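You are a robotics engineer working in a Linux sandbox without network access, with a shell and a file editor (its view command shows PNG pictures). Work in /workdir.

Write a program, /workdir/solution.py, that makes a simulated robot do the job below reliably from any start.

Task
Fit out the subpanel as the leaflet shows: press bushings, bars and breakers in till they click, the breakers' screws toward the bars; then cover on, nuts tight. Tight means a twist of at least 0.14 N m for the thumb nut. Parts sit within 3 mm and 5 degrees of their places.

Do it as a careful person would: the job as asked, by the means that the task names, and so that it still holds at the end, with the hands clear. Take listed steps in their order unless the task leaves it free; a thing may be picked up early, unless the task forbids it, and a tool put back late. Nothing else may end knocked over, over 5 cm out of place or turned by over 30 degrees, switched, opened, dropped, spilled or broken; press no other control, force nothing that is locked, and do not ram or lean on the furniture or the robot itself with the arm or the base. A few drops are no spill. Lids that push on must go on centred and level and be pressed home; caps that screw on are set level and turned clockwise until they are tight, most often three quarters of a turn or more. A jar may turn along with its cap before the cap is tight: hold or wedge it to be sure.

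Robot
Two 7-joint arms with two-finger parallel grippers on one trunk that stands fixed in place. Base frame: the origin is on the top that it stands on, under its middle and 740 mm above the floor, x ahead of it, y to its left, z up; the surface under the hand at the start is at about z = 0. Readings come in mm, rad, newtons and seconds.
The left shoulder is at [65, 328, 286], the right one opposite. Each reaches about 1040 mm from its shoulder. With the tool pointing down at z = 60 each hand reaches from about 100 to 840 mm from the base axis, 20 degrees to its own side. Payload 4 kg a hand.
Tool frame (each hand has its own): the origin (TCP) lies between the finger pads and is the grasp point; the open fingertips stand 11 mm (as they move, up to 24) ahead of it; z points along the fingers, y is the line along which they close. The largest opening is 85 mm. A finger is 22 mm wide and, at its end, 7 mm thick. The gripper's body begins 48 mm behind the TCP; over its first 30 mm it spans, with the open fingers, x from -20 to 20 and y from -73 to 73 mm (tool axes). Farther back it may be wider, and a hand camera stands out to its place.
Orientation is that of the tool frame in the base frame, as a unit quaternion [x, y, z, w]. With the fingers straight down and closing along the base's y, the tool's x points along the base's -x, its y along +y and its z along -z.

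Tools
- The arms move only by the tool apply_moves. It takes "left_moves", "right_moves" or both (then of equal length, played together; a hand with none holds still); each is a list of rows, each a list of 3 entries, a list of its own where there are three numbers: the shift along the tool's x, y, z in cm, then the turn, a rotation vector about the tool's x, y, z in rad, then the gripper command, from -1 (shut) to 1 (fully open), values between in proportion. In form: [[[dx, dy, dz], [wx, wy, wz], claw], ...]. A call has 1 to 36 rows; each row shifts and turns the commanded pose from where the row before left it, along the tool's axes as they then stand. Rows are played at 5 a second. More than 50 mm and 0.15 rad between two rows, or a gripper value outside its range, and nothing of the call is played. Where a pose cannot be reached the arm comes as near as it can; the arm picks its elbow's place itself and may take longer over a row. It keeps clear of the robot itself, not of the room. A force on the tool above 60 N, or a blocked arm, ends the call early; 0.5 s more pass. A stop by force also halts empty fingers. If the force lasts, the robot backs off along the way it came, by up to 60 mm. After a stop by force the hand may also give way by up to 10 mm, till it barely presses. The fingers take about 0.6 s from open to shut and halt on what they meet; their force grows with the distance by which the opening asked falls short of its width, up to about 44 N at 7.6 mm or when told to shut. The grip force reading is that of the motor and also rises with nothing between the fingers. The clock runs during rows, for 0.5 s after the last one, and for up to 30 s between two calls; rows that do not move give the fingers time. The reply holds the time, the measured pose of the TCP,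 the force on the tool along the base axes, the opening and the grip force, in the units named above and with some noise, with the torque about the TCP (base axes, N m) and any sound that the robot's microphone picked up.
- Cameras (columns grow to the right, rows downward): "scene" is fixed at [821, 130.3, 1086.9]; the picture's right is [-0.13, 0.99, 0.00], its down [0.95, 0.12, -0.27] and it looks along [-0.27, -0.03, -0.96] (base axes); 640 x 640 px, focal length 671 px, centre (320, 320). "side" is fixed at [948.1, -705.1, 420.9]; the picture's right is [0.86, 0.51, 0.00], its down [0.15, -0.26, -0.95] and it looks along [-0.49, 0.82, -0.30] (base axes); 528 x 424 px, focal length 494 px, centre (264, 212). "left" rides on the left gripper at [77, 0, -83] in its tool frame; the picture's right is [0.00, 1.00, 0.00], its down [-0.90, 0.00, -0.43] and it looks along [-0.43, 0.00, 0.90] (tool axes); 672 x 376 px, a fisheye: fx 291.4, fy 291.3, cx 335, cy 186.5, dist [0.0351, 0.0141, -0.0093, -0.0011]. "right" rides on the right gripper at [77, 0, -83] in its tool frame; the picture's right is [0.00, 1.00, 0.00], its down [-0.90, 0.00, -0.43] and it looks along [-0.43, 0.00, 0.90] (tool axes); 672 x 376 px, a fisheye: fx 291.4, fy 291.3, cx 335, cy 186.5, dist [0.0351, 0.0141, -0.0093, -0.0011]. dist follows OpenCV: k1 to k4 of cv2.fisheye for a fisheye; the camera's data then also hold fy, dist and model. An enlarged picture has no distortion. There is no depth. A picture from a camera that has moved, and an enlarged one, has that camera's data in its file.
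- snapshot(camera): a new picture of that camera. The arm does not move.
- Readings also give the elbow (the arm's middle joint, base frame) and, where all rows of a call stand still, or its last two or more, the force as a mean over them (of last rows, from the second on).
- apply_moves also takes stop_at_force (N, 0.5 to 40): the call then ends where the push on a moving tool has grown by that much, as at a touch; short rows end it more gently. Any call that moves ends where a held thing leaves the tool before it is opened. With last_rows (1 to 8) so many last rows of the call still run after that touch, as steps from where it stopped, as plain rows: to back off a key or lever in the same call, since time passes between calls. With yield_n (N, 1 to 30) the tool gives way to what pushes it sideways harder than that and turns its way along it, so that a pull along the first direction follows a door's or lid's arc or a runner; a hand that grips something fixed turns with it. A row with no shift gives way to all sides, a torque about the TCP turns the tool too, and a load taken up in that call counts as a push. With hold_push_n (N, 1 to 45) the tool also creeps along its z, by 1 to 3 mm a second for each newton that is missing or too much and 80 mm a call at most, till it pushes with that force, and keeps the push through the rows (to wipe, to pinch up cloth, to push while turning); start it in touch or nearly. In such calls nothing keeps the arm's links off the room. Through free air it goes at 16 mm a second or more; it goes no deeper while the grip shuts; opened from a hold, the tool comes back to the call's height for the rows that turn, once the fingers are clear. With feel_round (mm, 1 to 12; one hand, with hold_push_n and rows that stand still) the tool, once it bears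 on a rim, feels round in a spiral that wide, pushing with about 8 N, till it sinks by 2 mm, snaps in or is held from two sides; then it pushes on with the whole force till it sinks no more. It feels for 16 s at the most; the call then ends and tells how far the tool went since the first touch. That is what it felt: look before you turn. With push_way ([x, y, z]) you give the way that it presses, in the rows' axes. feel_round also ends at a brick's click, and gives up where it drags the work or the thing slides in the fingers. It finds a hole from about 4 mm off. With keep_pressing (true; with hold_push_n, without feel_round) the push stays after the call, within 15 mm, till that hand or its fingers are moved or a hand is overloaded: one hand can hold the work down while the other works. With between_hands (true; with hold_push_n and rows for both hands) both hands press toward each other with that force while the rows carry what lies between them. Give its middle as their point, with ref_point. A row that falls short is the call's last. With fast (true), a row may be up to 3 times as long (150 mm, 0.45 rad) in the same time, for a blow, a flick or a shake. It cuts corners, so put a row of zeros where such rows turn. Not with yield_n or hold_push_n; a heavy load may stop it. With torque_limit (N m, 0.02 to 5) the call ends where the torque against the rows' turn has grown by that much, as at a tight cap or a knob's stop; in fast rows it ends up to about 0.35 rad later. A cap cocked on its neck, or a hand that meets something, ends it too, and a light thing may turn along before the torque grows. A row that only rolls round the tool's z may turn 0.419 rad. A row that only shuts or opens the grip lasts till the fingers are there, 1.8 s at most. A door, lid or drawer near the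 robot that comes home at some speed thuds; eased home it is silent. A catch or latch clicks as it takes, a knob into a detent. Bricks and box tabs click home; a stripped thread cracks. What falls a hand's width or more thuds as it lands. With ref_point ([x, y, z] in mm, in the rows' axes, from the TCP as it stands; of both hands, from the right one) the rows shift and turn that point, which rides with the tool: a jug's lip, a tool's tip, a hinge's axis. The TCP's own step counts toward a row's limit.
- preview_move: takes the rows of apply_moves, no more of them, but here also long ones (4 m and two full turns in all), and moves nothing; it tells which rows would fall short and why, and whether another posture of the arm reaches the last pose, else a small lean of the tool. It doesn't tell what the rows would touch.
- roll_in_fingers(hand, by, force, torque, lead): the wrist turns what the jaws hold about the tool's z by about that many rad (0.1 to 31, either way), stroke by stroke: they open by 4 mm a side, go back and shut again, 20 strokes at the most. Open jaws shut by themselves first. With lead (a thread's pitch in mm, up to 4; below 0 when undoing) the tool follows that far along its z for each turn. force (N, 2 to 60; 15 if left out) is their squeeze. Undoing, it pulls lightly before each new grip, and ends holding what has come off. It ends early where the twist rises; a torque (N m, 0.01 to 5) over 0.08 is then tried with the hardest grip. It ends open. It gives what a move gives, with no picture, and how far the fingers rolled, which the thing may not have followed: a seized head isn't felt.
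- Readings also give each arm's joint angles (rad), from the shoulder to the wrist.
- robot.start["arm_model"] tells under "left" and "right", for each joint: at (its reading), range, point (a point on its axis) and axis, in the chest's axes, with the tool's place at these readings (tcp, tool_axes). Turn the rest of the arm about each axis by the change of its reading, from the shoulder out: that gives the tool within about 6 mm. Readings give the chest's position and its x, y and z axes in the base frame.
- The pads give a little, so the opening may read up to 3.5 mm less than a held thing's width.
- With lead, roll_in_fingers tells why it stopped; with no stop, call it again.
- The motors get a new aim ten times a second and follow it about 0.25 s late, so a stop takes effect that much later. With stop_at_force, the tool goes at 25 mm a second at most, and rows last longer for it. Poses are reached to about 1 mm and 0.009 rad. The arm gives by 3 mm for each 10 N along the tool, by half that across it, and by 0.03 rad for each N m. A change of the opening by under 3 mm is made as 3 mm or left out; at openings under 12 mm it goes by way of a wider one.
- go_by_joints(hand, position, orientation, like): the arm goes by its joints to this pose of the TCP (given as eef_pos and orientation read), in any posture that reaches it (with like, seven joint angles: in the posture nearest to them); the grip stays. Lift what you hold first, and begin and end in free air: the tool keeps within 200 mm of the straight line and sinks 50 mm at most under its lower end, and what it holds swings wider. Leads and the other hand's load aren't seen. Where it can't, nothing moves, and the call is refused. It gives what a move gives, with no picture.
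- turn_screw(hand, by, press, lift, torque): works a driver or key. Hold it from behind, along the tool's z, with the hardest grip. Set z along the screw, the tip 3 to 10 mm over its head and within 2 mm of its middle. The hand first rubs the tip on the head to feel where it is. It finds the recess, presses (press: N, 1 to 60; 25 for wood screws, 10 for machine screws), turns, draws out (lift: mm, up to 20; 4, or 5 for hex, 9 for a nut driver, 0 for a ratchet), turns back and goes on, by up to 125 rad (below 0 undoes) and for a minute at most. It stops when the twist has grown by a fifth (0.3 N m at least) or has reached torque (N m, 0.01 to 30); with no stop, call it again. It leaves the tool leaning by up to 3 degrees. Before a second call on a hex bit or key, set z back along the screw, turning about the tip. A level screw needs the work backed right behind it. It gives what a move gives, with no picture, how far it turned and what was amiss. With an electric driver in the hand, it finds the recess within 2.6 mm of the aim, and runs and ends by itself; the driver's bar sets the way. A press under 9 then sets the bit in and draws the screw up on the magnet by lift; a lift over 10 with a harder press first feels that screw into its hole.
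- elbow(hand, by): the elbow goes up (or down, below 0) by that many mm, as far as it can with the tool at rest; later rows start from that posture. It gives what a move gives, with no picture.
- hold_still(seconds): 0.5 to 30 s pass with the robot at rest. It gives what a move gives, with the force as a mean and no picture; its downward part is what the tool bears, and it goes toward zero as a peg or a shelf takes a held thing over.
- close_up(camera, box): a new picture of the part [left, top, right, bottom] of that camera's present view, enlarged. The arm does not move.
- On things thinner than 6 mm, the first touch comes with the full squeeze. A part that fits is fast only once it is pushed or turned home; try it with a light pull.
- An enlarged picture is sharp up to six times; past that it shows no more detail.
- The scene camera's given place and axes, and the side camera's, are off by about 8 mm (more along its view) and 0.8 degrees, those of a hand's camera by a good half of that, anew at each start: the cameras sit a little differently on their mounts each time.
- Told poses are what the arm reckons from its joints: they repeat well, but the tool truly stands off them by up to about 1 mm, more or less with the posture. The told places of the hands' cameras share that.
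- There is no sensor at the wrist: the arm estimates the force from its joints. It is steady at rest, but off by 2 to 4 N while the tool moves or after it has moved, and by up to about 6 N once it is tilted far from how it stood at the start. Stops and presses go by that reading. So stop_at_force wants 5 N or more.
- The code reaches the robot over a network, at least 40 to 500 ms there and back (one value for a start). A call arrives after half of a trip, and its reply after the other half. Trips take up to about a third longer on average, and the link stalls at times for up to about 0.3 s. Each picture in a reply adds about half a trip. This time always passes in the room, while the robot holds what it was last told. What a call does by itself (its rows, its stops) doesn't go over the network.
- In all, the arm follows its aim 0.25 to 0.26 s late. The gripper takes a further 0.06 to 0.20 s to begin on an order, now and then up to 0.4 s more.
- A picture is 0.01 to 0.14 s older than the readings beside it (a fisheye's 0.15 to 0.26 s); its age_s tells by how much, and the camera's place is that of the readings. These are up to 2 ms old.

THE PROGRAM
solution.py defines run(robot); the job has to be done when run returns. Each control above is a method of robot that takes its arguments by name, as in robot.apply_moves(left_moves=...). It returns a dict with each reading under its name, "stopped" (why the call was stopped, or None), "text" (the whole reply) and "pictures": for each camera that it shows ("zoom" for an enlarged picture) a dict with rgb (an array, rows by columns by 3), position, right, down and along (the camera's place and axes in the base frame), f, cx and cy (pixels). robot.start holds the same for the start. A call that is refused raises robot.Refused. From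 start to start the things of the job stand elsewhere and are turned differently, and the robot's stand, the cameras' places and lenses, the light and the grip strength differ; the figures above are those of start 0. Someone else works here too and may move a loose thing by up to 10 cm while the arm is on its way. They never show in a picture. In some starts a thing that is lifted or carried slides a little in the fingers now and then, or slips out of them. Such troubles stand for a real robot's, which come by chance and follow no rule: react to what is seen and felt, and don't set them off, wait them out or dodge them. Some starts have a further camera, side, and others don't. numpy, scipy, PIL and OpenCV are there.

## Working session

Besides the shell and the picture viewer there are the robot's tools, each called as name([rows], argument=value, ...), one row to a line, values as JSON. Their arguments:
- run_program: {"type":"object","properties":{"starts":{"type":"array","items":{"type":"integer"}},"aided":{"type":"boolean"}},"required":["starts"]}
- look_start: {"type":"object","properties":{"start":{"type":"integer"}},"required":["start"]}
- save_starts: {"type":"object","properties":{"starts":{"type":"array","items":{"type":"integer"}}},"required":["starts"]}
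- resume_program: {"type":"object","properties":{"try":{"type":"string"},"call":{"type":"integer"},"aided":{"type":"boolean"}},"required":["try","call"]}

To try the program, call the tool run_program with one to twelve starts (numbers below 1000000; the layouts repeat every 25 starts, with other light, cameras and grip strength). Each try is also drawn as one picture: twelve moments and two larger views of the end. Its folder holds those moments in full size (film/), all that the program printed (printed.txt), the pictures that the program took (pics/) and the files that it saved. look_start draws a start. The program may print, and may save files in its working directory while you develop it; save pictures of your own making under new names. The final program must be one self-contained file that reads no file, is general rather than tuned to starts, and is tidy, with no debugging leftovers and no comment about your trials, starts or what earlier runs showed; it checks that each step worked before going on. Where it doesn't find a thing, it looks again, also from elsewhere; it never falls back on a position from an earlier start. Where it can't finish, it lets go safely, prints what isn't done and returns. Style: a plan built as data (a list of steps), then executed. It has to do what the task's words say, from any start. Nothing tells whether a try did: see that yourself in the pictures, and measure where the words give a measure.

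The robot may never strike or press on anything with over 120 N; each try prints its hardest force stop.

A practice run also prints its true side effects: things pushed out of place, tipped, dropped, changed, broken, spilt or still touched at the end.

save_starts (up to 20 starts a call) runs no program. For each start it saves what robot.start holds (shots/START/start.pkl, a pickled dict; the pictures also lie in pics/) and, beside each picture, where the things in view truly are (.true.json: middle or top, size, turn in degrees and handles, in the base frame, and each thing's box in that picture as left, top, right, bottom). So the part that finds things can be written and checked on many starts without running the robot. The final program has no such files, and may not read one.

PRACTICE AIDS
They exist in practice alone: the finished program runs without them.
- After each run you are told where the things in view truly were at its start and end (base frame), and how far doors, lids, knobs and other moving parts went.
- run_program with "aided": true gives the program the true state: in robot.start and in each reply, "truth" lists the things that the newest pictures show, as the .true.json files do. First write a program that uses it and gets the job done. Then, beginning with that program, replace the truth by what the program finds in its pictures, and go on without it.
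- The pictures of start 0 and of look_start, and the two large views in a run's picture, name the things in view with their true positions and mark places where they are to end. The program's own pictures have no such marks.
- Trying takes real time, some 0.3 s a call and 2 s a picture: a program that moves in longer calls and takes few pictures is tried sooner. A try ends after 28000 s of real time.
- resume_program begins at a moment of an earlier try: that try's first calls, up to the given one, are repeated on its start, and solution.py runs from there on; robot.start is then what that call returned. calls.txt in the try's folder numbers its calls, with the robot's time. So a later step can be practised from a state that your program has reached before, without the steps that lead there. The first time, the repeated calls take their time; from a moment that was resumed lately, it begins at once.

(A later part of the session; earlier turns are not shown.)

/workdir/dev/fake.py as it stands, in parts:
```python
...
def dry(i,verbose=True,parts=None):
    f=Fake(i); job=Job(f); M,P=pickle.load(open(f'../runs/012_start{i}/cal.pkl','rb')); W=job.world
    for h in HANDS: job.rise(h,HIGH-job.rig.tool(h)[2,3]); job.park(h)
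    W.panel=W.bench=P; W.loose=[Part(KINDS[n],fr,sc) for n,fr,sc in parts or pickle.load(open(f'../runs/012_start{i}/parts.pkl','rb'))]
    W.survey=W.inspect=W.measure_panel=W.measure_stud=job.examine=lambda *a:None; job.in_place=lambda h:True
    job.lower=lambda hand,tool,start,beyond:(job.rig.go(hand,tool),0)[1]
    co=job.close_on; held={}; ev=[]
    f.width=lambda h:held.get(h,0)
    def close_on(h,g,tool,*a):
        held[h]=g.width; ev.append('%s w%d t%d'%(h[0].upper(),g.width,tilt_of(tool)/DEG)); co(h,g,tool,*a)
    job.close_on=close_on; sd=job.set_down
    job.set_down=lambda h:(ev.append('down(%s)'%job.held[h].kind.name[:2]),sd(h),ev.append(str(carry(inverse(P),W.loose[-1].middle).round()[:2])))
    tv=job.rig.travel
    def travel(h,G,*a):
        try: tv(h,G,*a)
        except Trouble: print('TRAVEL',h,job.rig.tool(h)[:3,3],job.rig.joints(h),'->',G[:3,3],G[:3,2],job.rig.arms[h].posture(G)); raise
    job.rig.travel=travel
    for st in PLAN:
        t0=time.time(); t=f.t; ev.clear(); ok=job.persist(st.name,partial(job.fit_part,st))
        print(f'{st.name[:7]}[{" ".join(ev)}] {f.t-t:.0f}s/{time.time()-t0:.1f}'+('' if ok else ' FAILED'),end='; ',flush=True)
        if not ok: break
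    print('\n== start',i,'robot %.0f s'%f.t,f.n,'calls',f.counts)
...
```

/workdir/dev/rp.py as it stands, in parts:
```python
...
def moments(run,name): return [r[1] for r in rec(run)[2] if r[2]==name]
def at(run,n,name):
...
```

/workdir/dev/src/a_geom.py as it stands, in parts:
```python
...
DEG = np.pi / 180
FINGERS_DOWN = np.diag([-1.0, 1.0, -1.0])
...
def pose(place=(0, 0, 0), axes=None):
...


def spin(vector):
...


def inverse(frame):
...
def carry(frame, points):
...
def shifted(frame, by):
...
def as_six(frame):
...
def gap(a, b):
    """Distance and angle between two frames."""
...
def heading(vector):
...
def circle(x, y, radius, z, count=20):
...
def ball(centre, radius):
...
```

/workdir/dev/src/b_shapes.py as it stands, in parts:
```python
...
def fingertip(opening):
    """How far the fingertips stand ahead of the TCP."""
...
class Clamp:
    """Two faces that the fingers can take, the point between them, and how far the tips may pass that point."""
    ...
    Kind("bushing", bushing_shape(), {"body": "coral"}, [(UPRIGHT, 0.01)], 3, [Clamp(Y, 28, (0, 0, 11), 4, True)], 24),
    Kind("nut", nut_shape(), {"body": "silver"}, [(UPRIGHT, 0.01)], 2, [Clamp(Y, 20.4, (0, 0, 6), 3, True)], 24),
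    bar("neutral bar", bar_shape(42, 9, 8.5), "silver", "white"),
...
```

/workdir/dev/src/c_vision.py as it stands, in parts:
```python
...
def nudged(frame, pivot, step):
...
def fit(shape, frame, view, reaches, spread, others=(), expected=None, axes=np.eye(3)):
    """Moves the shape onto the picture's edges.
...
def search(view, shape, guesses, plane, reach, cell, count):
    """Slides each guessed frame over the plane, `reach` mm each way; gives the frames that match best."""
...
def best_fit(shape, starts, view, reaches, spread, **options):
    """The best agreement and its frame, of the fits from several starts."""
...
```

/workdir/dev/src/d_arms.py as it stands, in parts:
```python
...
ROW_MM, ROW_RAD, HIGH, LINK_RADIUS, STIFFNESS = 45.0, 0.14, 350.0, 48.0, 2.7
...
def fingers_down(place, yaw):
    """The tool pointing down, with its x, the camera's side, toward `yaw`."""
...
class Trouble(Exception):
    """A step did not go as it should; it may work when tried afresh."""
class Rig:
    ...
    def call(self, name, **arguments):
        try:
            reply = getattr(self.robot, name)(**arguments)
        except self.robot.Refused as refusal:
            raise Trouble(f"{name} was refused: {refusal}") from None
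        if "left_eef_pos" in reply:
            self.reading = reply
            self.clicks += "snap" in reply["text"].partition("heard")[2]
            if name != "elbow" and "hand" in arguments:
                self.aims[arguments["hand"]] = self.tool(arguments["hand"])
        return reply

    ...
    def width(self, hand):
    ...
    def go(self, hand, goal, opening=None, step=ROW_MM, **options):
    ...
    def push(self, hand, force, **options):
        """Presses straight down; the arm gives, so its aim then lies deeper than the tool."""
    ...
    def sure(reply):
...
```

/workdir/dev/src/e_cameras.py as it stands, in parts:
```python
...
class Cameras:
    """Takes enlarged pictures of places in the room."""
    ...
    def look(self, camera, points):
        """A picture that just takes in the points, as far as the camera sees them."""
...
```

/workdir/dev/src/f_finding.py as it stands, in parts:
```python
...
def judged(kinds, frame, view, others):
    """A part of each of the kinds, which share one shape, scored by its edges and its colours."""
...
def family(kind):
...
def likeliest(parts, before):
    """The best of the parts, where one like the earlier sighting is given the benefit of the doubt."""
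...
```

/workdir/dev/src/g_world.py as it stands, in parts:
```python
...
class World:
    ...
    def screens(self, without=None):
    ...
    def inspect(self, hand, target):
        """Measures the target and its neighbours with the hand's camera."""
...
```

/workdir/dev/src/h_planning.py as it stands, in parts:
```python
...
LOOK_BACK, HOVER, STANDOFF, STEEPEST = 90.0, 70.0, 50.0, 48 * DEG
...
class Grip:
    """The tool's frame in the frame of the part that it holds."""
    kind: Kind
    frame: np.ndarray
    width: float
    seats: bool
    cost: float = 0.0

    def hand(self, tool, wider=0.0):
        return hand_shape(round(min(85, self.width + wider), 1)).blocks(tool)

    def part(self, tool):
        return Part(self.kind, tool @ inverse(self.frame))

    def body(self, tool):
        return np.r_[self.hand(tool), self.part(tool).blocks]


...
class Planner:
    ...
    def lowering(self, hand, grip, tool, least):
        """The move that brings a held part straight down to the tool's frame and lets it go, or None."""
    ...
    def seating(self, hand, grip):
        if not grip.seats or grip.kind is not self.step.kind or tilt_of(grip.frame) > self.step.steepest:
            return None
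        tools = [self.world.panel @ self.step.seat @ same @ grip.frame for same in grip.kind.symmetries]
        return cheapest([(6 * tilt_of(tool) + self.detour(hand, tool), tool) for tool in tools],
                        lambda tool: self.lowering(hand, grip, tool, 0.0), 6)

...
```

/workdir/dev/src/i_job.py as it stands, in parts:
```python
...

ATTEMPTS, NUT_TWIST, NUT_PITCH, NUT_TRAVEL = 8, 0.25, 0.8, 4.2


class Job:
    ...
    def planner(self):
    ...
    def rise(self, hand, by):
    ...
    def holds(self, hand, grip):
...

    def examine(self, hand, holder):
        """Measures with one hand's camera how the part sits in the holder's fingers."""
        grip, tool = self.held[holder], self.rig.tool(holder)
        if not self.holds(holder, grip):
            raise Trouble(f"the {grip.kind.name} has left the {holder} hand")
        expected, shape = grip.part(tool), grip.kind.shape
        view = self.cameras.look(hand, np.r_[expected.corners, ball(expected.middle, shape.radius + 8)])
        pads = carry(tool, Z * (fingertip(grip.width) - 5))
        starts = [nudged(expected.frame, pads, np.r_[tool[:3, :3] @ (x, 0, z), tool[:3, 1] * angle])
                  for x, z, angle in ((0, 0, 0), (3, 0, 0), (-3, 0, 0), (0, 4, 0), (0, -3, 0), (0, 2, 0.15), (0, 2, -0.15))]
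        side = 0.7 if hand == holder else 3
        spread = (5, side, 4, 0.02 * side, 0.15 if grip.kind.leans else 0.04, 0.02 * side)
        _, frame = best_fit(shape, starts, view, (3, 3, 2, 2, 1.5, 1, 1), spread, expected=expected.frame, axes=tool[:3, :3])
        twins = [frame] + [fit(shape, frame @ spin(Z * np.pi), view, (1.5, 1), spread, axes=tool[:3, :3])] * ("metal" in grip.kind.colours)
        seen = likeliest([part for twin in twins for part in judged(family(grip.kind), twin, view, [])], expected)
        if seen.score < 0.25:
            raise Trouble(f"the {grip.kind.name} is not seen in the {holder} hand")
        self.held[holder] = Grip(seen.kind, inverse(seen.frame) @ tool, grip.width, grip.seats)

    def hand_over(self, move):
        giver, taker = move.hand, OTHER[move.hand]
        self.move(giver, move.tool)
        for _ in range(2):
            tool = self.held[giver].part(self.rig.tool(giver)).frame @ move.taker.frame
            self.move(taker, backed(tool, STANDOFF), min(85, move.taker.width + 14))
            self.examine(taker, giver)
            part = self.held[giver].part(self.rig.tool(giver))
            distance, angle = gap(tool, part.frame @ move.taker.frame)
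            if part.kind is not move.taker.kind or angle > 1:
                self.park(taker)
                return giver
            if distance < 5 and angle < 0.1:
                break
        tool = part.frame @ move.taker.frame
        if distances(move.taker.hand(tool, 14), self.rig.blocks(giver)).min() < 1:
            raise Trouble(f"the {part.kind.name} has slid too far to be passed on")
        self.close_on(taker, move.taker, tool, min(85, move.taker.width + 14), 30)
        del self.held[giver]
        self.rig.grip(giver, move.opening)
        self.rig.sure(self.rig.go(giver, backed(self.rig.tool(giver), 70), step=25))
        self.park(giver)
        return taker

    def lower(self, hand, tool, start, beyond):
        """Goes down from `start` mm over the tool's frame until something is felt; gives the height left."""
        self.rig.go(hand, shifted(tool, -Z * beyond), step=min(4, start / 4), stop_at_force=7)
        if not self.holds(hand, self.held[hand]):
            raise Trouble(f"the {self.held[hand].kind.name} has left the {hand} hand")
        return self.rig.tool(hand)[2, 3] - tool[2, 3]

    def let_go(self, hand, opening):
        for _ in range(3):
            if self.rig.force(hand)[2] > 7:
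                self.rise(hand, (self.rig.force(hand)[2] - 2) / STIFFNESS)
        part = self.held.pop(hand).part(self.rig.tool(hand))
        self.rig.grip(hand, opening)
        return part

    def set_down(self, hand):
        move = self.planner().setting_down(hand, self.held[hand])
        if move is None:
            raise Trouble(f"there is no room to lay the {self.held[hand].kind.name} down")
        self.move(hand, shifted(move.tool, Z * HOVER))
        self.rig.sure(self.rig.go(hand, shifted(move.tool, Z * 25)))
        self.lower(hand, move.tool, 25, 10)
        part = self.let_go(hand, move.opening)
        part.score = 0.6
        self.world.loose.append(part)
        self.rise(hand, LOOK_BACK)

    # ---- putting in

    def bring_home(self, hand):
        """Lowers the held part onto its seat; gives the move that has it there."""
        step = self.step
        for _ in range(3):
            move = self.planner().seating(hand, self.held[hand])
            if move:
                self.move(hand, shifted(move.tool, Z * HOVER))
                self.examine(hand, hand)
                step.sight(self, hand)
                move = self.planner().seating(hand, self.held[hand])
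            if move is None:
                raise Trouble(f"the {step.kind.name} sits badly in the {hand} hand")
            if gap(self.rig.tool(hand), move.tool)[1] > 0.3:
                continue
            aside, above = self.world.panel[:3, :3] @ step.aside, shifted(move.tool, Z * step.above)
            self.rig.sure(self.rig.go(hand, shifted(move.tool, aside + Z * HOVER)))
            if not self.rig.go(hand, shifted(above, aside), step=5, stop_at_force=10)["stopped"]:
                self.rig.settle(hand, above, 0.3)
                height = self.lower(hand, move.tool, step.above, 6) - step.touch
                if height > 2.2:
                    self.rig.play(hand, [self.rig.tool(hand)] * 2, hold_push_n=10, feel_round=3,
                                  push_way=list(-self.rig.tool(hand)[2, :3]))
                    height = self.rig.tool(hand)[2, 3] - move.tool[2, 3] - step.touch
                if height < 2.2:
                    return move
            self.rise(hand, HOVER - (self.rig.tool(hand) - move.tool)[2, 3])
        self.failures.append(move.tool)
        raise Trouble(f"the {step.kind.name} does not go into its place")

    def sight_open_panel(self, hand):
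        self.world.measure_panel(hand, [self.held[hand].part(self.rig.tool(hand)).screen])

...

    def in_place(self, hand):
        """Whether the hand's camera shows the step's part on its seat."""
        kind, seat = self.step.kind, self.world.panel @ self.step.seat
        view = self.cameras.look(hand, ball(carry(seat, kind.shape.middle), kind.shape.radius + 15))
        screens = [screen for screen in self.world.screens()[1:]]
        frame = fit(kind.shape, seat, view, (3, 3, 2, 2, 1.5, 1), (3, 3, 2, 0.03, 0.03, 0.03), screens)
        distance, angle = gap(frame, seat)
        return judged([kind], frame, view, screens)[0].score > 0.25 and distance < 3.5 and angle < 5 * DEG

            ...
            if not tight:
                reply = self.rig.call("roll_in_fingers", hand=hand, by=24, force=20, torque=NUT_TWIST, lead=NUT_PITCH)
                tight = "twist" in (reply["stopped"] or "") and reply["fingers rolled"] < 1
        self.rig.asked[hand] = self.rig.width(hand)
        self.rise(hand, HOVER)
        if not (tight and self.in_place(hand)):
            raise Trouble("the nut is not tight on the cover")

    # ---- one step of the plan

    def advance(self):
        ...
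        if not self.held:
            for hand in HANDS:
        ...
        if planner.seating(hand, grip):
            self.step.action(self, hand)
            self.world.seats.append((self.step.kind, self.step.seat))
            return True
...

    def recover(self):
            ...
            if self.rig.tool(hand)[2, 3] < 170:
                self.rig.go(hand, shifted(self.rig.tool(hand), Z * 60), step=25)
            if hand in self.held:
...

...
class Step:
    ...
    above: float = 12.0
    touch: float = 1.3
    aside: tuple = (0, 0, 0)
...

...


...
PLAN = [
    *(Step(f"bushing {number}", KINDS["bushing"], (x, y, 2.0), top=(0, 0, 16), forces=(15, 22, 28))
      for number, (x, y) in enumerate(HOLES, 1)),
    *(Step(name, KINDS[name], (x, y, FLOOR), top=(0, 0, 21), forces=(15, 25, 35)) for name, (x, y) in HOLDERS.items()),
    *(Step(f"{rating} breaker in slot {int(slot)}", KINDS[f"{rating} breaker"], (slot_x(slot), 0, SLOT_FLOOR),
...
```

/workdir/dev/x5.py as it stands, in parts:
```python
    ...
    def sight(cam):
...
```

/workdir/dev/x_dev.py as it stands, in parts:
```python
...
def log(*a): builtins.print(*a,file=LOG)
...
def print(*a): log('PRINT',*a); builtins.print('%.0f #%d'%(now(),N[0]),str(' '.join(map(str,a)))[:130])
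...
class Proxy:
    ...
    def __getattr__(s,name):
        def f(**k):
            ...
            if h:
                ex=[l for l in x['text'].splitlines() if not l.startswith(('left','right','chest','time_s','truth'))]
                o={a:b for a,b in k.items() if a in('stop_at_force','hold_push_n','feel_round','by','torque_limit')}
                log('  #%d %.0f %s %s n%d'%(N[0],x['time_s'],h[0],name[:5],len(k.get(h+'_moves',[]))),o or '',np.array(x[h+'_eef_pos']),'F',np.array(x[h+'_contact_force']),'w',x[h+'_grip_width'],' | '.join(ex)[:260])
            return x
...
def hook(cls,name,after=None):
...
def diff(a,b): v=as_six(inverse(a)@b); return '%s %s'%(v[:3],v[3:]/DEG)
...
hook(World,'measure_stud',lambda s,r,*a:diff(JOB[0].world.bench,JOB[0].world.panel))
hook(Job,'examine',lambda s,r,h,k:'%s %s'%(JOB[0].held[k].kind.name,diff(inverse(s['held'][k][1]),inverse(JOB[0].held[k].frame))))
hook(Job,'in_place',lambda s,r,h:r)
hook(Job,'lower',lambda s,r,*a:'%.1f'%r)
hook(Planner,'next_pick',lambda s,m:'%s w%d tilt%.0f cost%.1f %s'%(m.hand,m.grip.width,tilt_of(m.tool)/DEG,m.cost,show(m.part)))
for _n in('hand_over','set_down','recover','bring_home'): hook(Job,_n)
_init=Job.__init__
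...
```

```bash
cd /workdir/runs
for r in 014_start0 014_start4; do grep -E -B2 -A5 '^@[0-9]+ lower' $r/log.txt | grep -E 'stop_at|hold_push|lower' | sed -E 's/(left|right) joints allow[^|]*//; s/\| stopped in row.*force on the tool changed[^|]*//; s/apply n[0-9]+//' | cut -c1-140 | tail -22; echo; done; grep -v '^  #' 014_start4/log.txt | grep -v '^      ' | cut -c1-130 | sed -n '/bushing 3/,$p'
```

```text
  #146 266 r  {'hold_push_n': 15} [366.4  95.2  46.6] F [-2.2 -4.2 14.3] w 26.1 | heard: snap
  #178 310 l  {'stop_at_force': 7} [502.7  12.8  57.7] F [2.8 1.6 0.4] w 14.0 
@177 lower cpu0 -5.3
  #179 312 l  {'hold_push_n': 15} [503.6  13.2  52.2] F [ 0.5  7.  12.5] w 14.0 
  #180 313 l  {'hold_push_n': 25} [503.7  13.2  51.9] F [-4.   9.  24.9] w 14.0 
  #181 315 l  {'hold_push_n': 35} [503.9  13.1  51.7] F [-6.6 10.7 34.9] w 14.0 
  #231 406 r  {'stop_at_force': 7} [584.8 -41.6  48.8] F [-1.2 -1.2  1.1] w 12.5 | stops so far: 1, the hardest at 64 N 
@230 lower cpu0 2.1
  #260 451 l  {'stop_at_force': 7} [604.8 260.8  49.1] F [-0.3  1.1 -1.6] w 12.5 | stops so far: 1, the hardest at 64 N 
@259 lower cpu0 3.2
  #289 488 l  {'stop_at_force': 7} [503.4 120.8  57.9] F [ 0.1  1.4 -1.1] w 12.5 | stops so far: 1, the hardest at 64 N 
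@288 lower cpu0 0.8
  #290 489 l  {'hold_push_n': 15} [504.1 120.5  57.7] F [-0.3  3.5 15.1] w 12.5 | stops so far: 1, the hardest at 64 N
  #291 491 l  {'hold_push_n': 25} [503.8 120.8  56.9] F [-5.6  5.1 25.8] w 12.5 | heard: snap | stops so far: 1, the hardest at 64 N
  #324 535 l  {'stop_at_force': 7} [434.3 -26.2  94.6] F [ 0.1  1.2 -2.6] w 44.1 | stops so far: 1, the hardest at 64 N 
@323 lower cpu0 -0.8
  #325 537 l  {'hold_push_n': 15} [434.7 -26.2  94.2] F [-3.5  3.  13.4] w 44.1 | stops so far: 1, the hardest at 64 N
  #326 538 l  {'hold_push_n': 25} [434.7 -26.6  94. ] F [-6.3  5.6 24.4] w 44.1 | stops so far: 1, the hardest at 64 N
  #327 540 l  {'hold_push_n': 35} [434.8 -25.8  92.9] F [-10.7   8.9  32.7] w 44.1 | heard: snap | stops so far: 1, the hardest at 64 N
  #371 618 r  {'stop_at_force': 7} [435.1  16.   93.4] F [0.3 2.3 0.7] w 44.1 | stops so far: 1, the hardest at 64 N 
@370 lower cpu0 -0.2
  #372 620 r  {'hold_push_n': 15} [434.8  15.5  92.1] F [-4.  -0.5 14.1] w 44.1 | heard: snap | stops so far: 1, the hardest at 64 N

  #216 357 l  {'stop_at_force': 7} [363.5  93.4  48.7] F [1.3 0.9 0.8] w 25.6 
@215 lower cpu0 3.6
  #217 365 l  {'hold_push_n': 10, 'feel_round': 3} [363.3  92.5  48.8] F [ 0.8  0.4 -1.5] w 25.6 | the left tool went since the first touch:
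  #227 376 l  {'stop_at_force': 7} [364.   93.5  48.7] F [-0.2 -1.7  1. ] w 25.6 
@226 lower cpu0 3.5
  #228 377 l  {'hold_push_n': 15} [363.7  93.3  47.4] F [-4.   0.1 13.6] w 25.6 | heard: snap
  #271 446 r  {'stop_at_force': 7} [503.3  19.9  59.9] F [0.1 1.6 1.5] w 12.4 
@270 lower cpu0 3.6
  #272 463 r  {'hold_push_n': 10, 'feel_round': 3} [503.6  19.8  59.5] F [ 0.4  1.7 10. ] w 12.4 | the right tool went since the first touch
  #273 464 r  {'hold_push_n': 15} [503.7  19.8  59.4] F [-1.6  0.2 15.6] w 12.4 
  #274 466 r  {'hold_push_n': 25} [503.8  20.   59.3] F [-4.2 -1.  25.1] w 12.4 
  #275 467 r  {'hold_push_n': 35} [503.9  20.3  57.1] F [-7.3 -3.7 35. ] w 12.4 | heard: snap
  #320 531 r  {'stop_at_force': 7} [503.9 128.1  62.9] F [-1.1  0.5  0.2] w 12.4 
@319 lower cpu0 2.6
  #321 532 r  {'hold_push_n': 15} [504.1 128.2  62.7] F [-4.  -2.6 15.7] w 12.4 
  #322 534 r  {'hold_push_n': 25} [504.  127.7  60.9] F [-8.8 -6.6 23.7] w 12.4 | heard: snap
  #352 571 l  {'stop_at_force': 7} [435.9 -28.2  95.9] F [ 2.3  0.7 -1.3] w 44.0 
@351 lower cpu0 2.2
  #353 572 l  {'hold_push_n': 15} [435.3 -27.6  92.5] F [-1.5  4.  10.1] w 44.0 | heard: snap
  #405 650 r  {'stop_at_force': 7} [434.7  13.1  93.1] F [ 0.1 -0.1  0.3] w 44.0 
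@404 lower cpu0 -0.2
  #406 652 r  {'hold_push_n': 15} [435.1  13.2  91.6] F [-1.  -2.1 13. ] w 44.0 | heard: snap

=== bushing 3 at 227 s, #133, real 525
@134 survey cpu1 missing []
@140 next_pick cpu1 right w28 tilt0 cost3.7 bushin [573. -41.  22.] up[ 0  0 10] yaw-2 s0.67
@141 inspect cpu0 bushin [575. -41.  22.] up[ 0  0 10] yaw-3 s0.74 moved [ 0.2 -1.8  0.1] [ 0.   0.  -1.3]
@151 examine cpu0 bushing [0.3 0.2 1.7] [-0.   0.2 -0. ]
@152 measure_panel cpu0 [-0.6  1.3 -1. ] [ 0.   0.1 -0. ]
@158 lower cpu0 3.8
@162 examine cpu0 bushing [-1.2 -0.1 -0.1] [0.1 0.3 0. ]
@163 measure_panel cpu0 [-0.8  1.5 -1.3] [0.  0.1 0. ]
@169 lower cpu0 3.6
@173 examine cpu0 bushing [-0.2  0.1  0.5] [ 0.  -0.1 -0. ]
@174 measure_panel cpu0 [-0.2  2.  -1.1] [ 0.   0.2 -0.1]
@180 lower cpu0 7.6
@150 bring_home TROUBLE the bushing does not go into its place
PRINT bushing 3: the bushing does not go into its place
@186 lower cpu0 1.3
=== bushing 3 at 326 s, #191, real 835
@191 survey cpu1 missing []
@197 next_pick cpu1 left w28 tilt0 cost3.8 bushin [585.  78.  23.] up[ 0  0 10] yaw90 s0.67
@198 inspect cpu0 bushin [587.  77.  22.] up[ 0  0 10] yaw89 s0.76 moved [-1.7  1.1 -1.2] [ 0.1  0.  -1.5]
@208 examine cpu0 bushing [2.7 0.1 1.6] [ 0.   0.6 -0. ]
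@209 measure_panel cpu0 [-0.2 -0.4 -0. ] [-0.   0.1  0.3]
@215 lower cpu0 3.6
@219 examine cpu0 bushing [-0.2 -0.5 -0.1] [ 0.1  0.4 -0. ]
@220 measure_panel cpu0 [-0.7 -0.8 -0. ] [-0.   0.   0.2]
@226 lower cpu0 3.5
@231 in_place cpu0 True
=== neutral bar at 381 s, #232, real 961
@234 survey cpu1 missing []
@240 next_pick cpu4 left w21 tilt16 cost10.0 neutra [631. 334.  21.] up[ 0 10 -1] yaw79 s0.66
@241 inspect cpu0 neutra [632. 333.  21.] up[ 0 10 -1] yaw79 s0.75 moved [-0.7  0.  -0.3] [ 0.  0. -0.]
@252 examine cpu0 neutral bar [2.8 0.1 2.6] [-0.4 -0.2  0.1]
@263 examine cpu0 neutral bar [-1.7  0.5 -0.8] [-0.3  1.2 -0.1]
@264 measure_panel cpu0 [-0.3  1.3 -0.9] [-0.1  0.   0. ]
@270 lower cpu0 3.6
@280 in_place cpu0 True
=== ground bar at 472 s, #281, real 1177
@282 survey cpu0 missing []
@288 next_pick cpu1 left w21 tilt4 cost11.3 ground [667. 419.   7.] up[ 0 10 -1] yaw90 s0.73
@289 inspect cpu0 ground [667. 419.   7.] up[ 0 10 -1] yaw90 s0.92 moved [-0.9  0.   0.2] [ 0.   0.3 -0. ]
@301 examine cpu0 ground bar [ 2.5 -0.9  0.2] [-0.9 -1.1 -0.5]
@312 examine cpu0 ground bar [-0.8  0.4  0.1] [ 0.1  0.9 -0.1]
@313 measure_panel cpu0 [-0.3  0.8 -0.9] [-0.2  0.1  0.1]
@319 lower cpu0 2.6
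@327 in_place cpu0 True
=== 60 A breaker in slot 1 at 539 s, #328, real 1325
@329 survey cpu0 missing []
@335 next_pick cpu1 left w44 tilt0 cost3.2 60 A b [392. 354.  47.] up[ 0  0 10] yaw-0 s0.75
@336 inspect cpu1 60 A b [393. 354.  46.] up[ 0  0 10] yaw0 s0.76 moved [ 0.  -0.9 -0.3] [0.  0.5 0.5]
@346 examine cpu0 60 A breaker [-0.5 -1.5 -0.4] [ 0.2  0.1 -0.3]
@347 measure_panel cpu0 [-1.1 -2.4 -0.2] [-0.1  0.1  0.2]
@351 lower cpu0 2.2
@356 in_place cpu0 True
=== 20 A breaker in slot 3 at 575 s, #357, real 1419
@359 survey cpu5 missing []
@368 next_pick cpu2 left w72 tilt15 cost8.0 20 A b [503. 431.  20.] up[10  3  0] yaw4 s0.61
@369 inspect cpu1 20 A b [504. 431.  22.] up[10  3  1] yaw13 s0.59 moved [0.7 0.4 1.3] [ 0.6  2.2 -0.3]
@384 examine cpu0 20 A breaker [ 2.5  1.2 -4. ] [ 0.5 -4.   0.2]
@386 examine cpu0 20 A breaker [0.2 0.1 0.5] [-0.1 -0.2 -0.1]
@397 examine cpu0 20 A breaker [-2.5 -0.1 -1.4] [0.3 1.5 0.2]
@398 measure_panel cpu0 [-1.1 -0.  -1.5] [-0.1  0.   0.1]
@404 lower cpu0 -0.2
@409 in_place cpu0 True
PRINT The subpanel is fitted out.
```

```bash
cd /workdir/dev; python - <<'E'
p='src/i_job.py'; s=open(p).read()
i=s.index('    def examine(self'); k=s.index('    def hand_over(')
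s=s[:i]+'''    def examine(self, hand, holder):
        """Measures with one hand's camera how the part sits in the holder's fingers."""
        grip, tool = self.held[holder], self.rig.tool(holder)
        if not self.holds(holder, grip):
            raise Trouble(f"the {grip.kind.name} has left the {holder} hand")
        expected = grip.part(tool)
        view = self.cameras.look(hand, np.r_[expected.corners, ball(expected.middle, grip.kind.shape.radius + 8)])
        seen = in_fingers(expected, tool, carry(tool, Z * (fingertip(grip.width) - 5)), view, hand == holder)
        if seen.score < 0.25:
            raise Trouble(f"the {grip.kind.name} is not seen in the {holder} hand")
        self.held[holder] = Grip(seen.kind, inverse(seen.frame) @ tool, grip.width, grip.seats, measured=True)
        return seen

'''+s[k:]
s=s.replace('''            self.examine(taker, giver)
            part = self.held[giver].part(self.rig.tool(giver))
''','''            part = self.examine(taker, giver)
''')
i=s.index('    def lower(self'); k=s.index('    def let_go(')
s=s[:i]+'''    def lower(self, hand, tool, beyond):
        """Goes down to the tool's frame and beyond until something is felt; gives the height left."""
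        self.rig.go(hand, shifted(tool, -Z * beyond), step=2.5, stop_at_force=7)
        if not self.holds(hand, self.held[hand]):
            raise Trouble(f"the {self.held[hand].kind.name} has left the {hand} hand")
        return self.rig.tool(hand)[2, 3] - tool[2, 3]

'''+s[k:]
s=s.replace("self.lower(hand, move.tool, 25, 10)","self.lower(hand, move.tool, 10)")
s=s.replace('''            if self.rig.force(hand)[2] > 7:
                self.rise(hand, (self.rig.force(hand)[2] - 2) / STIFFNESS)
        part = self.held.pop(hand).part(self.rig.tool(hand))
        self.rig.grip(hand, opening)
        return part
''','''            if self.rig.force(hand)[2] > 8:
                self.rise(hand, (self.rig.force(hand)[2] - 4) / STIFFNESS)
        part = self.held.pop(hand).part(self.rig.tool(hand))
        self.rig.grip(hand, opening)
        part.score = 0.6
        self.world.loose.append(part)
        return part
''')
s=s.replace('''        part = self.let_go(hand, move.opening)
        part.score = 0.6
        self.world.loose.append(part)
        self.rise(hand, LOOK_BACK)
''','''        self.let_go(hand, move.opening)
        self.rise(hand, LOOK_BACK)
''')
i=s.index('    def bring_home(self'); k=s.index('    def sight_open_panel(')
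s=s[:i]+'''    def hover(self, hand):
        """Measures the held part and its seat from just above; gives the move that seats it."""
        for _ in range(3):
            move = self.planner().seating(hand, self.held[hand])
            if move:
                self.move(hand, shifted(move.tool, Z * HOVER))
                self.examine(hand, hand)
                self.step.sight(self, hand)
                move = self.planner().seating(hand, self.held[hand])
            if move and gap(self.rig.tool(hand), move.tool)[1] < 0.3:
                return move
        raise Trouble(f"the {self.step.kind.name} sits badly in the {hand} hand")

    def probe(self, hand, tool):
        """Touches down at the tool's frame, then all round it while the part stands on the rim of its seat."""
        clicks, touches = self.rig.clicks, []

        def touch(offset):
            target = shifted(tool, self.world.panel[:3, :3] @ offset)
            if touches:
                self.rise(hand, 3)
            self.rig.sure(self.rig.go(hand, shifted(target, Z * (self.rig.aims[hand] - tool)[2, 3])))
            return self.lower(hand, target, 6) - self.step.touch

        for offset in PROBES:
            height = touch(offset)
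            touches.append((height + 0.15 * np.linalg.norm(offset), offset))
            if self.rig.clicks > clicks or height < max(1.8, np.median([each for each, _ in touches]) - 2.5):
                return True
        return touch(min(touches, key=lambda each: each[0])[1]) < 4

    def bring_home(self, hand):
        """Lowers the held part into its seat; gives the move that has it there."""
        for _ in range(3):
            move = self.hover(hand)
            beside = shifted(move.tool, self.world.panel[:3, :3] @ self.step.aside + Z * self.step.above)
            self.rig.sure(self.rig.go(hand, shifted(beside, Z * (HOVER - self.step.above))))
            if not self.rig.go(hand, beside, step=5, stop_at_force=10)["stopped"]:
                drift = (self.rig.tool(hand) - beside)[:3, 3] * [1, 1, 0]
                if self.probe(hand, shifted(move.tool, -drift)):
                    return move
            self.rise(hand, HOVER - (self.rig.tool(hand) - move.tool)[2, 3])
        self.failures.append(move.tool)
        raise Trouble(f"the {self.step.kind.name} does not go into its place")

'''+s[k:]
i=s.index('    def in_place(self'); k=s.index('    # ---- one step of the plan')
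s=s[:i]+'''    def in_place(self, hand, part):
        """Whether the hand's camera shows the part on the step's seat."""
        seat = self.world.panel @ self.step.seat
        view = self.cameras.look(hand, ball(part.middle, part.kind.shape.radius + 15))
        seen = near_seat(part.kind, seat, view, self.world.screens(part)[1:])
        distance, angle = gap(seen.frame, seat)
        if seen.score > 0.3:
            part.frame = seen.frame
        return seen.score > 0.25 and distance < 3.5 and angle < 5 * DEG

    def press_from_above(self, hand, yaw):
        """Presses on the part with the tips of the shut fingers until it clicks."""
        top = carry(self.world.panel @ self.step.seat, self.step.top)
        tool, clicks = fingers_down(top + Z * fingertip(0), yaw), self.rig.clicks
        self.rig.grip(hand, 0)
        self.rig.sure(self.rig.go(hand, shifted(tool, Z * 15)))
        self.rig.go(hand, shifted(tool, -Z * 5), step=2.5, stop_at_force=7)
        for force in (30, 45):
            if self.rig.clicks == clicks:
                self.rig.push(hand, force)
        while self.rig.clicks == clicks and 35 < self.rig.force(hand)[2] < 52 and self.rig.aims[hand][2, 3] > tool[2, 3] - 30:
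            self.rig.go(hand, shifted(self.rig.aims[hand], -Z * 1.5))
        self.rig.go(hand, shifted(tool, Z * HOVER), step=20)

    def press_in(self, hand):
        """Presses the part until it clicks: in the grip first, then with shut fingers from above."""
        clicks = self.rig.clicks
        move = self.bring_home(hand)
        for force in self.step.forces:
            if self.rig.clicks == clicks:
                self.rig.push(hand, force)
        part = self.let_go(hand, move.opening)
        self.rise(hand, HOVER)
        if self.rig.clicks == clicks and self.in_place(hand, part):
            self.press_from_above(hand, heading(move.tool[:3, 0]))
        if self.rig.clicks == clicks:
            raise Trouble(f"the {part.kind.name} did not click")
        return part

    def lay_on(self, hand):
        move = self.bring_home(hand)
        self.rig.push(hand, 10)
        part = self.let_go(hand, move.opening)
        self.rise(hand, HOVER + 40)
        if not self.in_place(hand, part):
            raise Trouble("the cover does not lie flat on the panel")
        return part

    def screw_on(self, hand):
        self.bring_home(hand)
        self.rig.push(hand, 5)
        nut, tight = self.held.pop(hand).part(self.rig.tool(hand)), False
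        self.world.loose.append(nut)
        for _ in range(6):
            if not tight:
                reply = self.rig.call("roll_in_fingers", hand=hand, by=24, force=20, torque=NUT_TWIST, lead=NUT_PITCH)
                tight = "twist" in (reply["stopped"] or "") and reply["fingers rolled"] < 1
        self.rig.asked[hand] = self.rig.width(hand)
        self.rise(hand, HOVER)
        if not (self.in_place(hand, nut) and tight):
            raise Trouble("the nut is not tight on the cover")
        return nut

'''+s[k:]
s=s.replace('''            self.step.action(self, hand)
''','''            self.world.loose.remove(self.step.action(self, hand))
''')
s=s.replace('''NUT_TRAVEL = 8, 0.25, 0.8, 4.2
''','''NUT_TRAVEL = 8, 0.25, 0.8, 4.2
PROBES = [0 * Z] + [circle(0, 0, radius, 0, 8)[k] for radius in (1.7, 3.4) for k in (0, 4, 2, 6, 1, 5, 3, 7)]
''').replace("touch: float = 1.3","touch: float = 1.7").replace("forces=(15, 22, 28)","forces=(15, 25, 32)").replace("forces=(15, 25, 35))","forces=(15, 25, 35, 42))")
s=s.replace('''                self.rig.go(hand, shifted(self.rig.tool(hand), Z * 60), step=25)''','''                self.rig.go(hand, shifted(self.rig.tool(hand), Z * 60), step=20)''')
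open(p,'w').write(s)

p='src/f_finding.py'; s=open(p).read()
s+='''

def slid(shape, guesses, view, reach, count):
    """The guesses, slid across the line of sight to where they match best."""
    plane = pose(carry(guesses[0], shape.middle), view.frame[:3, :3] @ FINGERS_DOWN)
    return [frame for _, frame in search(view, shape, guesses, plane, reach, 0.8 * shape.grain ** 3, count)]


def in_fingers(expected, tool, pads, view, own):
    """The part as the view shows it between the pads, where it may have slid and swivelled."""
    kind, shape = expected.kind, expected.kind.shape
    angles = (0, -0.1, 0.1, -0.2, 0.2, -0.35, 0.35) if kind.leans else (0,)
    guesses = [nudged(expected.frame, pads, np.r_[0 * Z, tool[:3, 1] * angle]) for angle in angles]
    side = 0.7 if own else 3
    spread = (5, side, 4, 0.02 * side, 0.15 if kind.leans else 0.04, 0.02 * side)
    starts = guesses[:3] + [frame for guess in guesses for frame in slid(shape, [guess], view, 12, 2)]
    _, frame = best_fit(shape, starts, view, (3, 3, 2, 2, 1.5, 1, 0.8), spread, expected=expected.frame, axes=tool[:3, :3])
    twins = [frame]
    if "metal" in kind.colours:
        twins.append(fit(shape, frame @ spin(Z * np.pi), view, (1.5, 1), spread, axes=tool[:3, :3]))
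    return likeliest([part for twin in twins for part in judged(family(kind), twin, view, [])], expected)


def near_seat(kind, seat, view, others):
    """The part as the view shows it on or beside its seat."""
    starts = [seat] + slid(kind.shape, [seat], view, 12, 2)
    _, frame = best_fit(kind.shape, starts, view, (3, 3, 2, 2, 1.5, 1), (5, 5, 2, 0.05, 0.05, 0.05), others=others, expected=seat)
    return judged([kind], frame, view, others)[0]
'''
open(p,'w').write(s)

p='src/h_planning.py'; s=open(p).read()
s=s.replace('''    cost: float = 0.0

    def hand(''','''    cost: float = 0.0
    measured: bool = False

    def hand(''').replace("self.lowering(hand, grip, tool, 0.0), 6)","self.lowering(hand, grip, tool, -2.0 if grip.measured else 0.5), 6)")
open(p,'w').write(s)
p='src/b_shapes.py'; s=open(p).read()
s=s.replace("Clamp(Y, 20.4, (0, 0, 6), 3, True)","Clamp(Y, 20.4, (0, 0, 7), 2.5, True)")
open(p,'w').write(s)
p='src/d_arms.py'; s=open(p).read()
s=s.replace('''        if "left_eef_pos" in reply:
            self.reading = reply
            self.clicks += "snap" in reply["text"].partition("heard")[2]
''','''        self.clicks += "snap" in reply["text"].partition("heard")[2]
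        if "left_eef_pos" in reply:
            self.reading = reply
''')
open(p,'w').write(s)
p='x_dev.py'; s=open(p).read()
s=s.replace("'%s %s'%(JOB[0].held[k].kind.name,diff(","'s%.2f %s %s'%(r.score,JOB[0].held[k].kind.name,diff(").replace("lambda s,r,h:r)","lambda s,r,h,p:'%s %s'%(r,diff(JOB[0].world.panel@JOB[0].step.seat,p.frame)))")
s=s.replace("for _n in('hand_over'","""hook(Job,'let_go',lambda s,r,*a:'off '+diff(JOB[0].world.panel@JOB[0].step.seat,pose(r.frame[:3,3],JOB[0].world.panel[:3,:3]))[:-16])
_al=Cameras.align
def align(self,h,a,b): r=_al(self,h,a,b); log('align',h,len(b),as_six(self.mounts[h])*[1,1,1,1e3,1e3,1e3],r[:3,3]); return r
Cameras.align=align
for _n in('hand_over'""").replace("if not l.startswith(('left','right','chest','time_s','truth'))","if not l.startswith(('left','right','chest','time_s','truth','stops so'))").replace("' | '.join(ex)[:260]","' | '.join(ex).replace('the force on the tool changed by as much as asked','touch')[:200]")
open(p,'w').write(s)
p='fake.py'; s=open(p).read()
s=s.replace("W.survey=W.inspect=W.measure_panel=W.measure_stud=job.examine=lambda *a:None; job.in_place=lambda h:True","W.survey=W.inspect=W.measure_panel=W.measure_stud=lambda *a:None; job.in_place=lambda h,p:True; job.examine=lambda h,k:job.held[k].part(job.rig.tool(k))").replace("lambda hand,tool,start,beyond:","lambda hand,tool,beyond:")
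open(p,'w').write(s)
E
cat > t17.py <<'E'
from rp import *
for run,ns in(('014_start0',(160,)),('014_start4',(369,))):
  for n in ns:
    j=at(run,n,'inspect'); f=j.args[1].frame; j.world.inspect(*j.args); p=j.args[1]; print(n,p.score,diff(f,p.frame))
for run in('014_start0','014_start4'):
  for n in moments(run,'examine')[::2]:
    j=at(run,n,'examine'); h=j.args[1]; f=j.held[h].part(j.rig.tool(h)).frame; t=time.time(); p=j.examine(*j.args); print(n,p.kind.name,'%.2f'%p.score,diff(f,p.frame),'%.1f'%(time.time()-t))
E
OMP_NUM_THREADS=1 python t17.py; bash rf.sh 0 9
```

```text
160 0.7252493709502977 [ 0.7 -0.3 -0. ] [ 0. -0. -0.]
369 0.5872375747211348 [0.7 0.4 1.3] [ 0.6  2.2 -0.3]
74 bushing 0.52 [-1.1 -0.1  2.2] [-0.   0.5  0. ] 0.1
137 bushing 0.48 [-1.6 -1.2  2.2] [0.1 0.1 0. ] 0.1
214 ground bar 0.86 [-0.   1.8 -0.4] [-0.9 -0.3  0.5] 0.6
254 ground bar 0.82 [0.5 1.1 2.1] [-0.6 -1.6 -0.2] 0.5
316 60 A breaker 0.73 [-1.   1.2 -2.1] [0.1 0.4 0. ] 0.6
363 20 A breaker 0.75 [ 0.4 -0.6 -0.1] [ 0.1 -0.2 -0. ] 0.5
52 bushing 0.57 [-2.6  0.9  1.2] [-0.1  0.4 -0. ] 0.1
117 bushing 0.57 [-1.9  0.8  1.2] [-0.   0.5 -0. ] 0.1
162 bushing 0.53 [-1.2 -0.1 -0.1] [0.1 0.3 0. ] 0.1
208 bushing 0.49 [2.6 0.1 1.7] [ 0.   0.6 -0. ] 0.1
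252 neutral bar 0.83 [2.8 0.1 2.6] [-0.4 -0.2  0.1] 0.5
301 ground bar 0.85 [ 2.6 -0.9  0.5] [-0.5 -1.  -0.3] 0.5
346 60 A breaker 0.60 [-1.3 -2.1 -0.8] [ 0.1  0.6 -0.2] 0.5
386 20 A breaker 0.78 [0.2 0.1 0.6] [-0.1 -0.3 -0.1] 0.6
neutral[L w12 t0] 29s/0.9; ground [L w56 t3 R w12 t45] 59s/5.4; 20 A br[L w72 t0 R w44 t45] 57s/4.5; 20 A br[L w72 t19 R w44 t60] 47s/2.4; cover[R w12 t0] 33s/0.5; 
== start 0 robot 536 s 264 calls {'joints': 1, 'elbow': 4}
neutral[L w12 t4] 29s/1.3; ground [L w56 t22 R w12 t60] 66s/3.2; 60 A br[L w72 t15 R w44 t52] 55s/3.2; 20 A br[R w72 t5 L w44 t45] 60s/3.5; 15 A br[L w72 t0 R w44 t45] 51s/2.0; cover[R w12 t0] 35s/0.5; 
== start 9 robot 567 s 275 calls {'elbow': 5}
```

```bash
cd /workdir; ls; ls dev dev/src; wc -l dev/src/*.py
```

```text
run_program runs starts in PARALLEL (>=4). Reply costs ~1.1k tokens/start + printed tail -> log to file, print little.
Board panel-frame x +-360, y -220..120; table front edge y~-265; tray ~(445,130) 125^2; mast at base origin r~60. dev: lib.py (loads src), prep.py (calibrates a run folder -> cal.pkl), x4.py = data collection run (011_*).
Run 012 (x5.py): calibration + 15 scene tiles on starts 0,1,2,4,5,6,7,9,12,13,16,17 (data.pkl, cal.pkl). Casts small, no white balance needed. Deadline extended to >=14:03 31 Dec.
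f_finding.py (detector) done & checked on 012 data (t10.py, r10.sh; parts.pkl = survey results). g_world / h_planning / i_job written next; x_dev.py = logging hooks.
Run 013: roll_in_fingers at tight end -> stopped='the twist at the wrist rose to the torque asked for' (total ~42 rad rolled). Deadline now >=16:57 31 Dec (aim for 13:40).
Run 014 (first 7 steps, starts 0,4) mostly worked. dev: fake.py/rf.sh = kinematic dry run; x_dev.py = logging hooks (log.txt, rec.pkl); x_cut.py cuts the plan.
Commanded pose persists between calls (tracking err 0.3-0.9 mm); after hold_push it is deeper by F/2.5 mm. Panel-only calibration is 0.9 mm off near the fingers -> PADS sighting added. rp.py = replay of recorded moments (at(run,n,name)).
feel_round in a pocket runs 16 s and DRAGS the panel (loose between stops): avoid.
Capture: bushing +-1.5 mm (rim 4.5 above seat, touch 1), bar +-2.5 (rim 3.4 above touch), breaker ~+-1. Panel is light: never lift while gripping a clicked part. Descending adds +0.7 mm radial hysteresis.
dev
pics
runs
shots
solution.py
start0
dev:
a.png
b.png
base.py
boxfit.pkl
build.py
c.png
cal0.py
cal1.py
cat.py
d5.pkl
d6.pkl
fake.py
fbox.py
fitdims.py
fparts.py
fparts2.py
g.py
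kin0.py
lib.py
m0.png
m1.pkl
m12.png
m18.png
m24.png
m6.png
mont.py
o1.txt
o2.txt
prep.py
prof.py
r10.sh
rect.py
rf.sh
rp.py
show.py
src
t1.py
t10.py
t11.py
t12.py
t13.py
t14.py
t15.py
t16.py
t17.py
t18.py
t19.py
t2.py
t20.py
t21.py
t3.py
t4.py
t5.py
t6.py
t7.py
t8.py
t9.py
t_gxz.png
t_gy10.png
t_gy25.png
t_gy47.png
t_gy85.png
tr.py
v0.pkl
x1.py
x2.py
x3.py
x4.py
x5.py
x6.py
x_common.py
x_cut.py
x_dev.py

dev/src:
a_geom.py
b_shapes.py
c_vision.py
d_arms.py
e_cameras.py
f_finding.py
g_world.py
h_planning.py
i_job.py
  232 dev/src/a_geom.py
  218 dev/src/b_shapes.py
  225 dev/src/c_vision.py
  246 dev/src/d_arms.py
   58 dev/src/e_cameras.py
  164 dev/src/f_finding.py
  149 dev/src/g_world.py
  238 dev/src/h_planning.py
  402 dev/src/i_job.py
 1932 total
```

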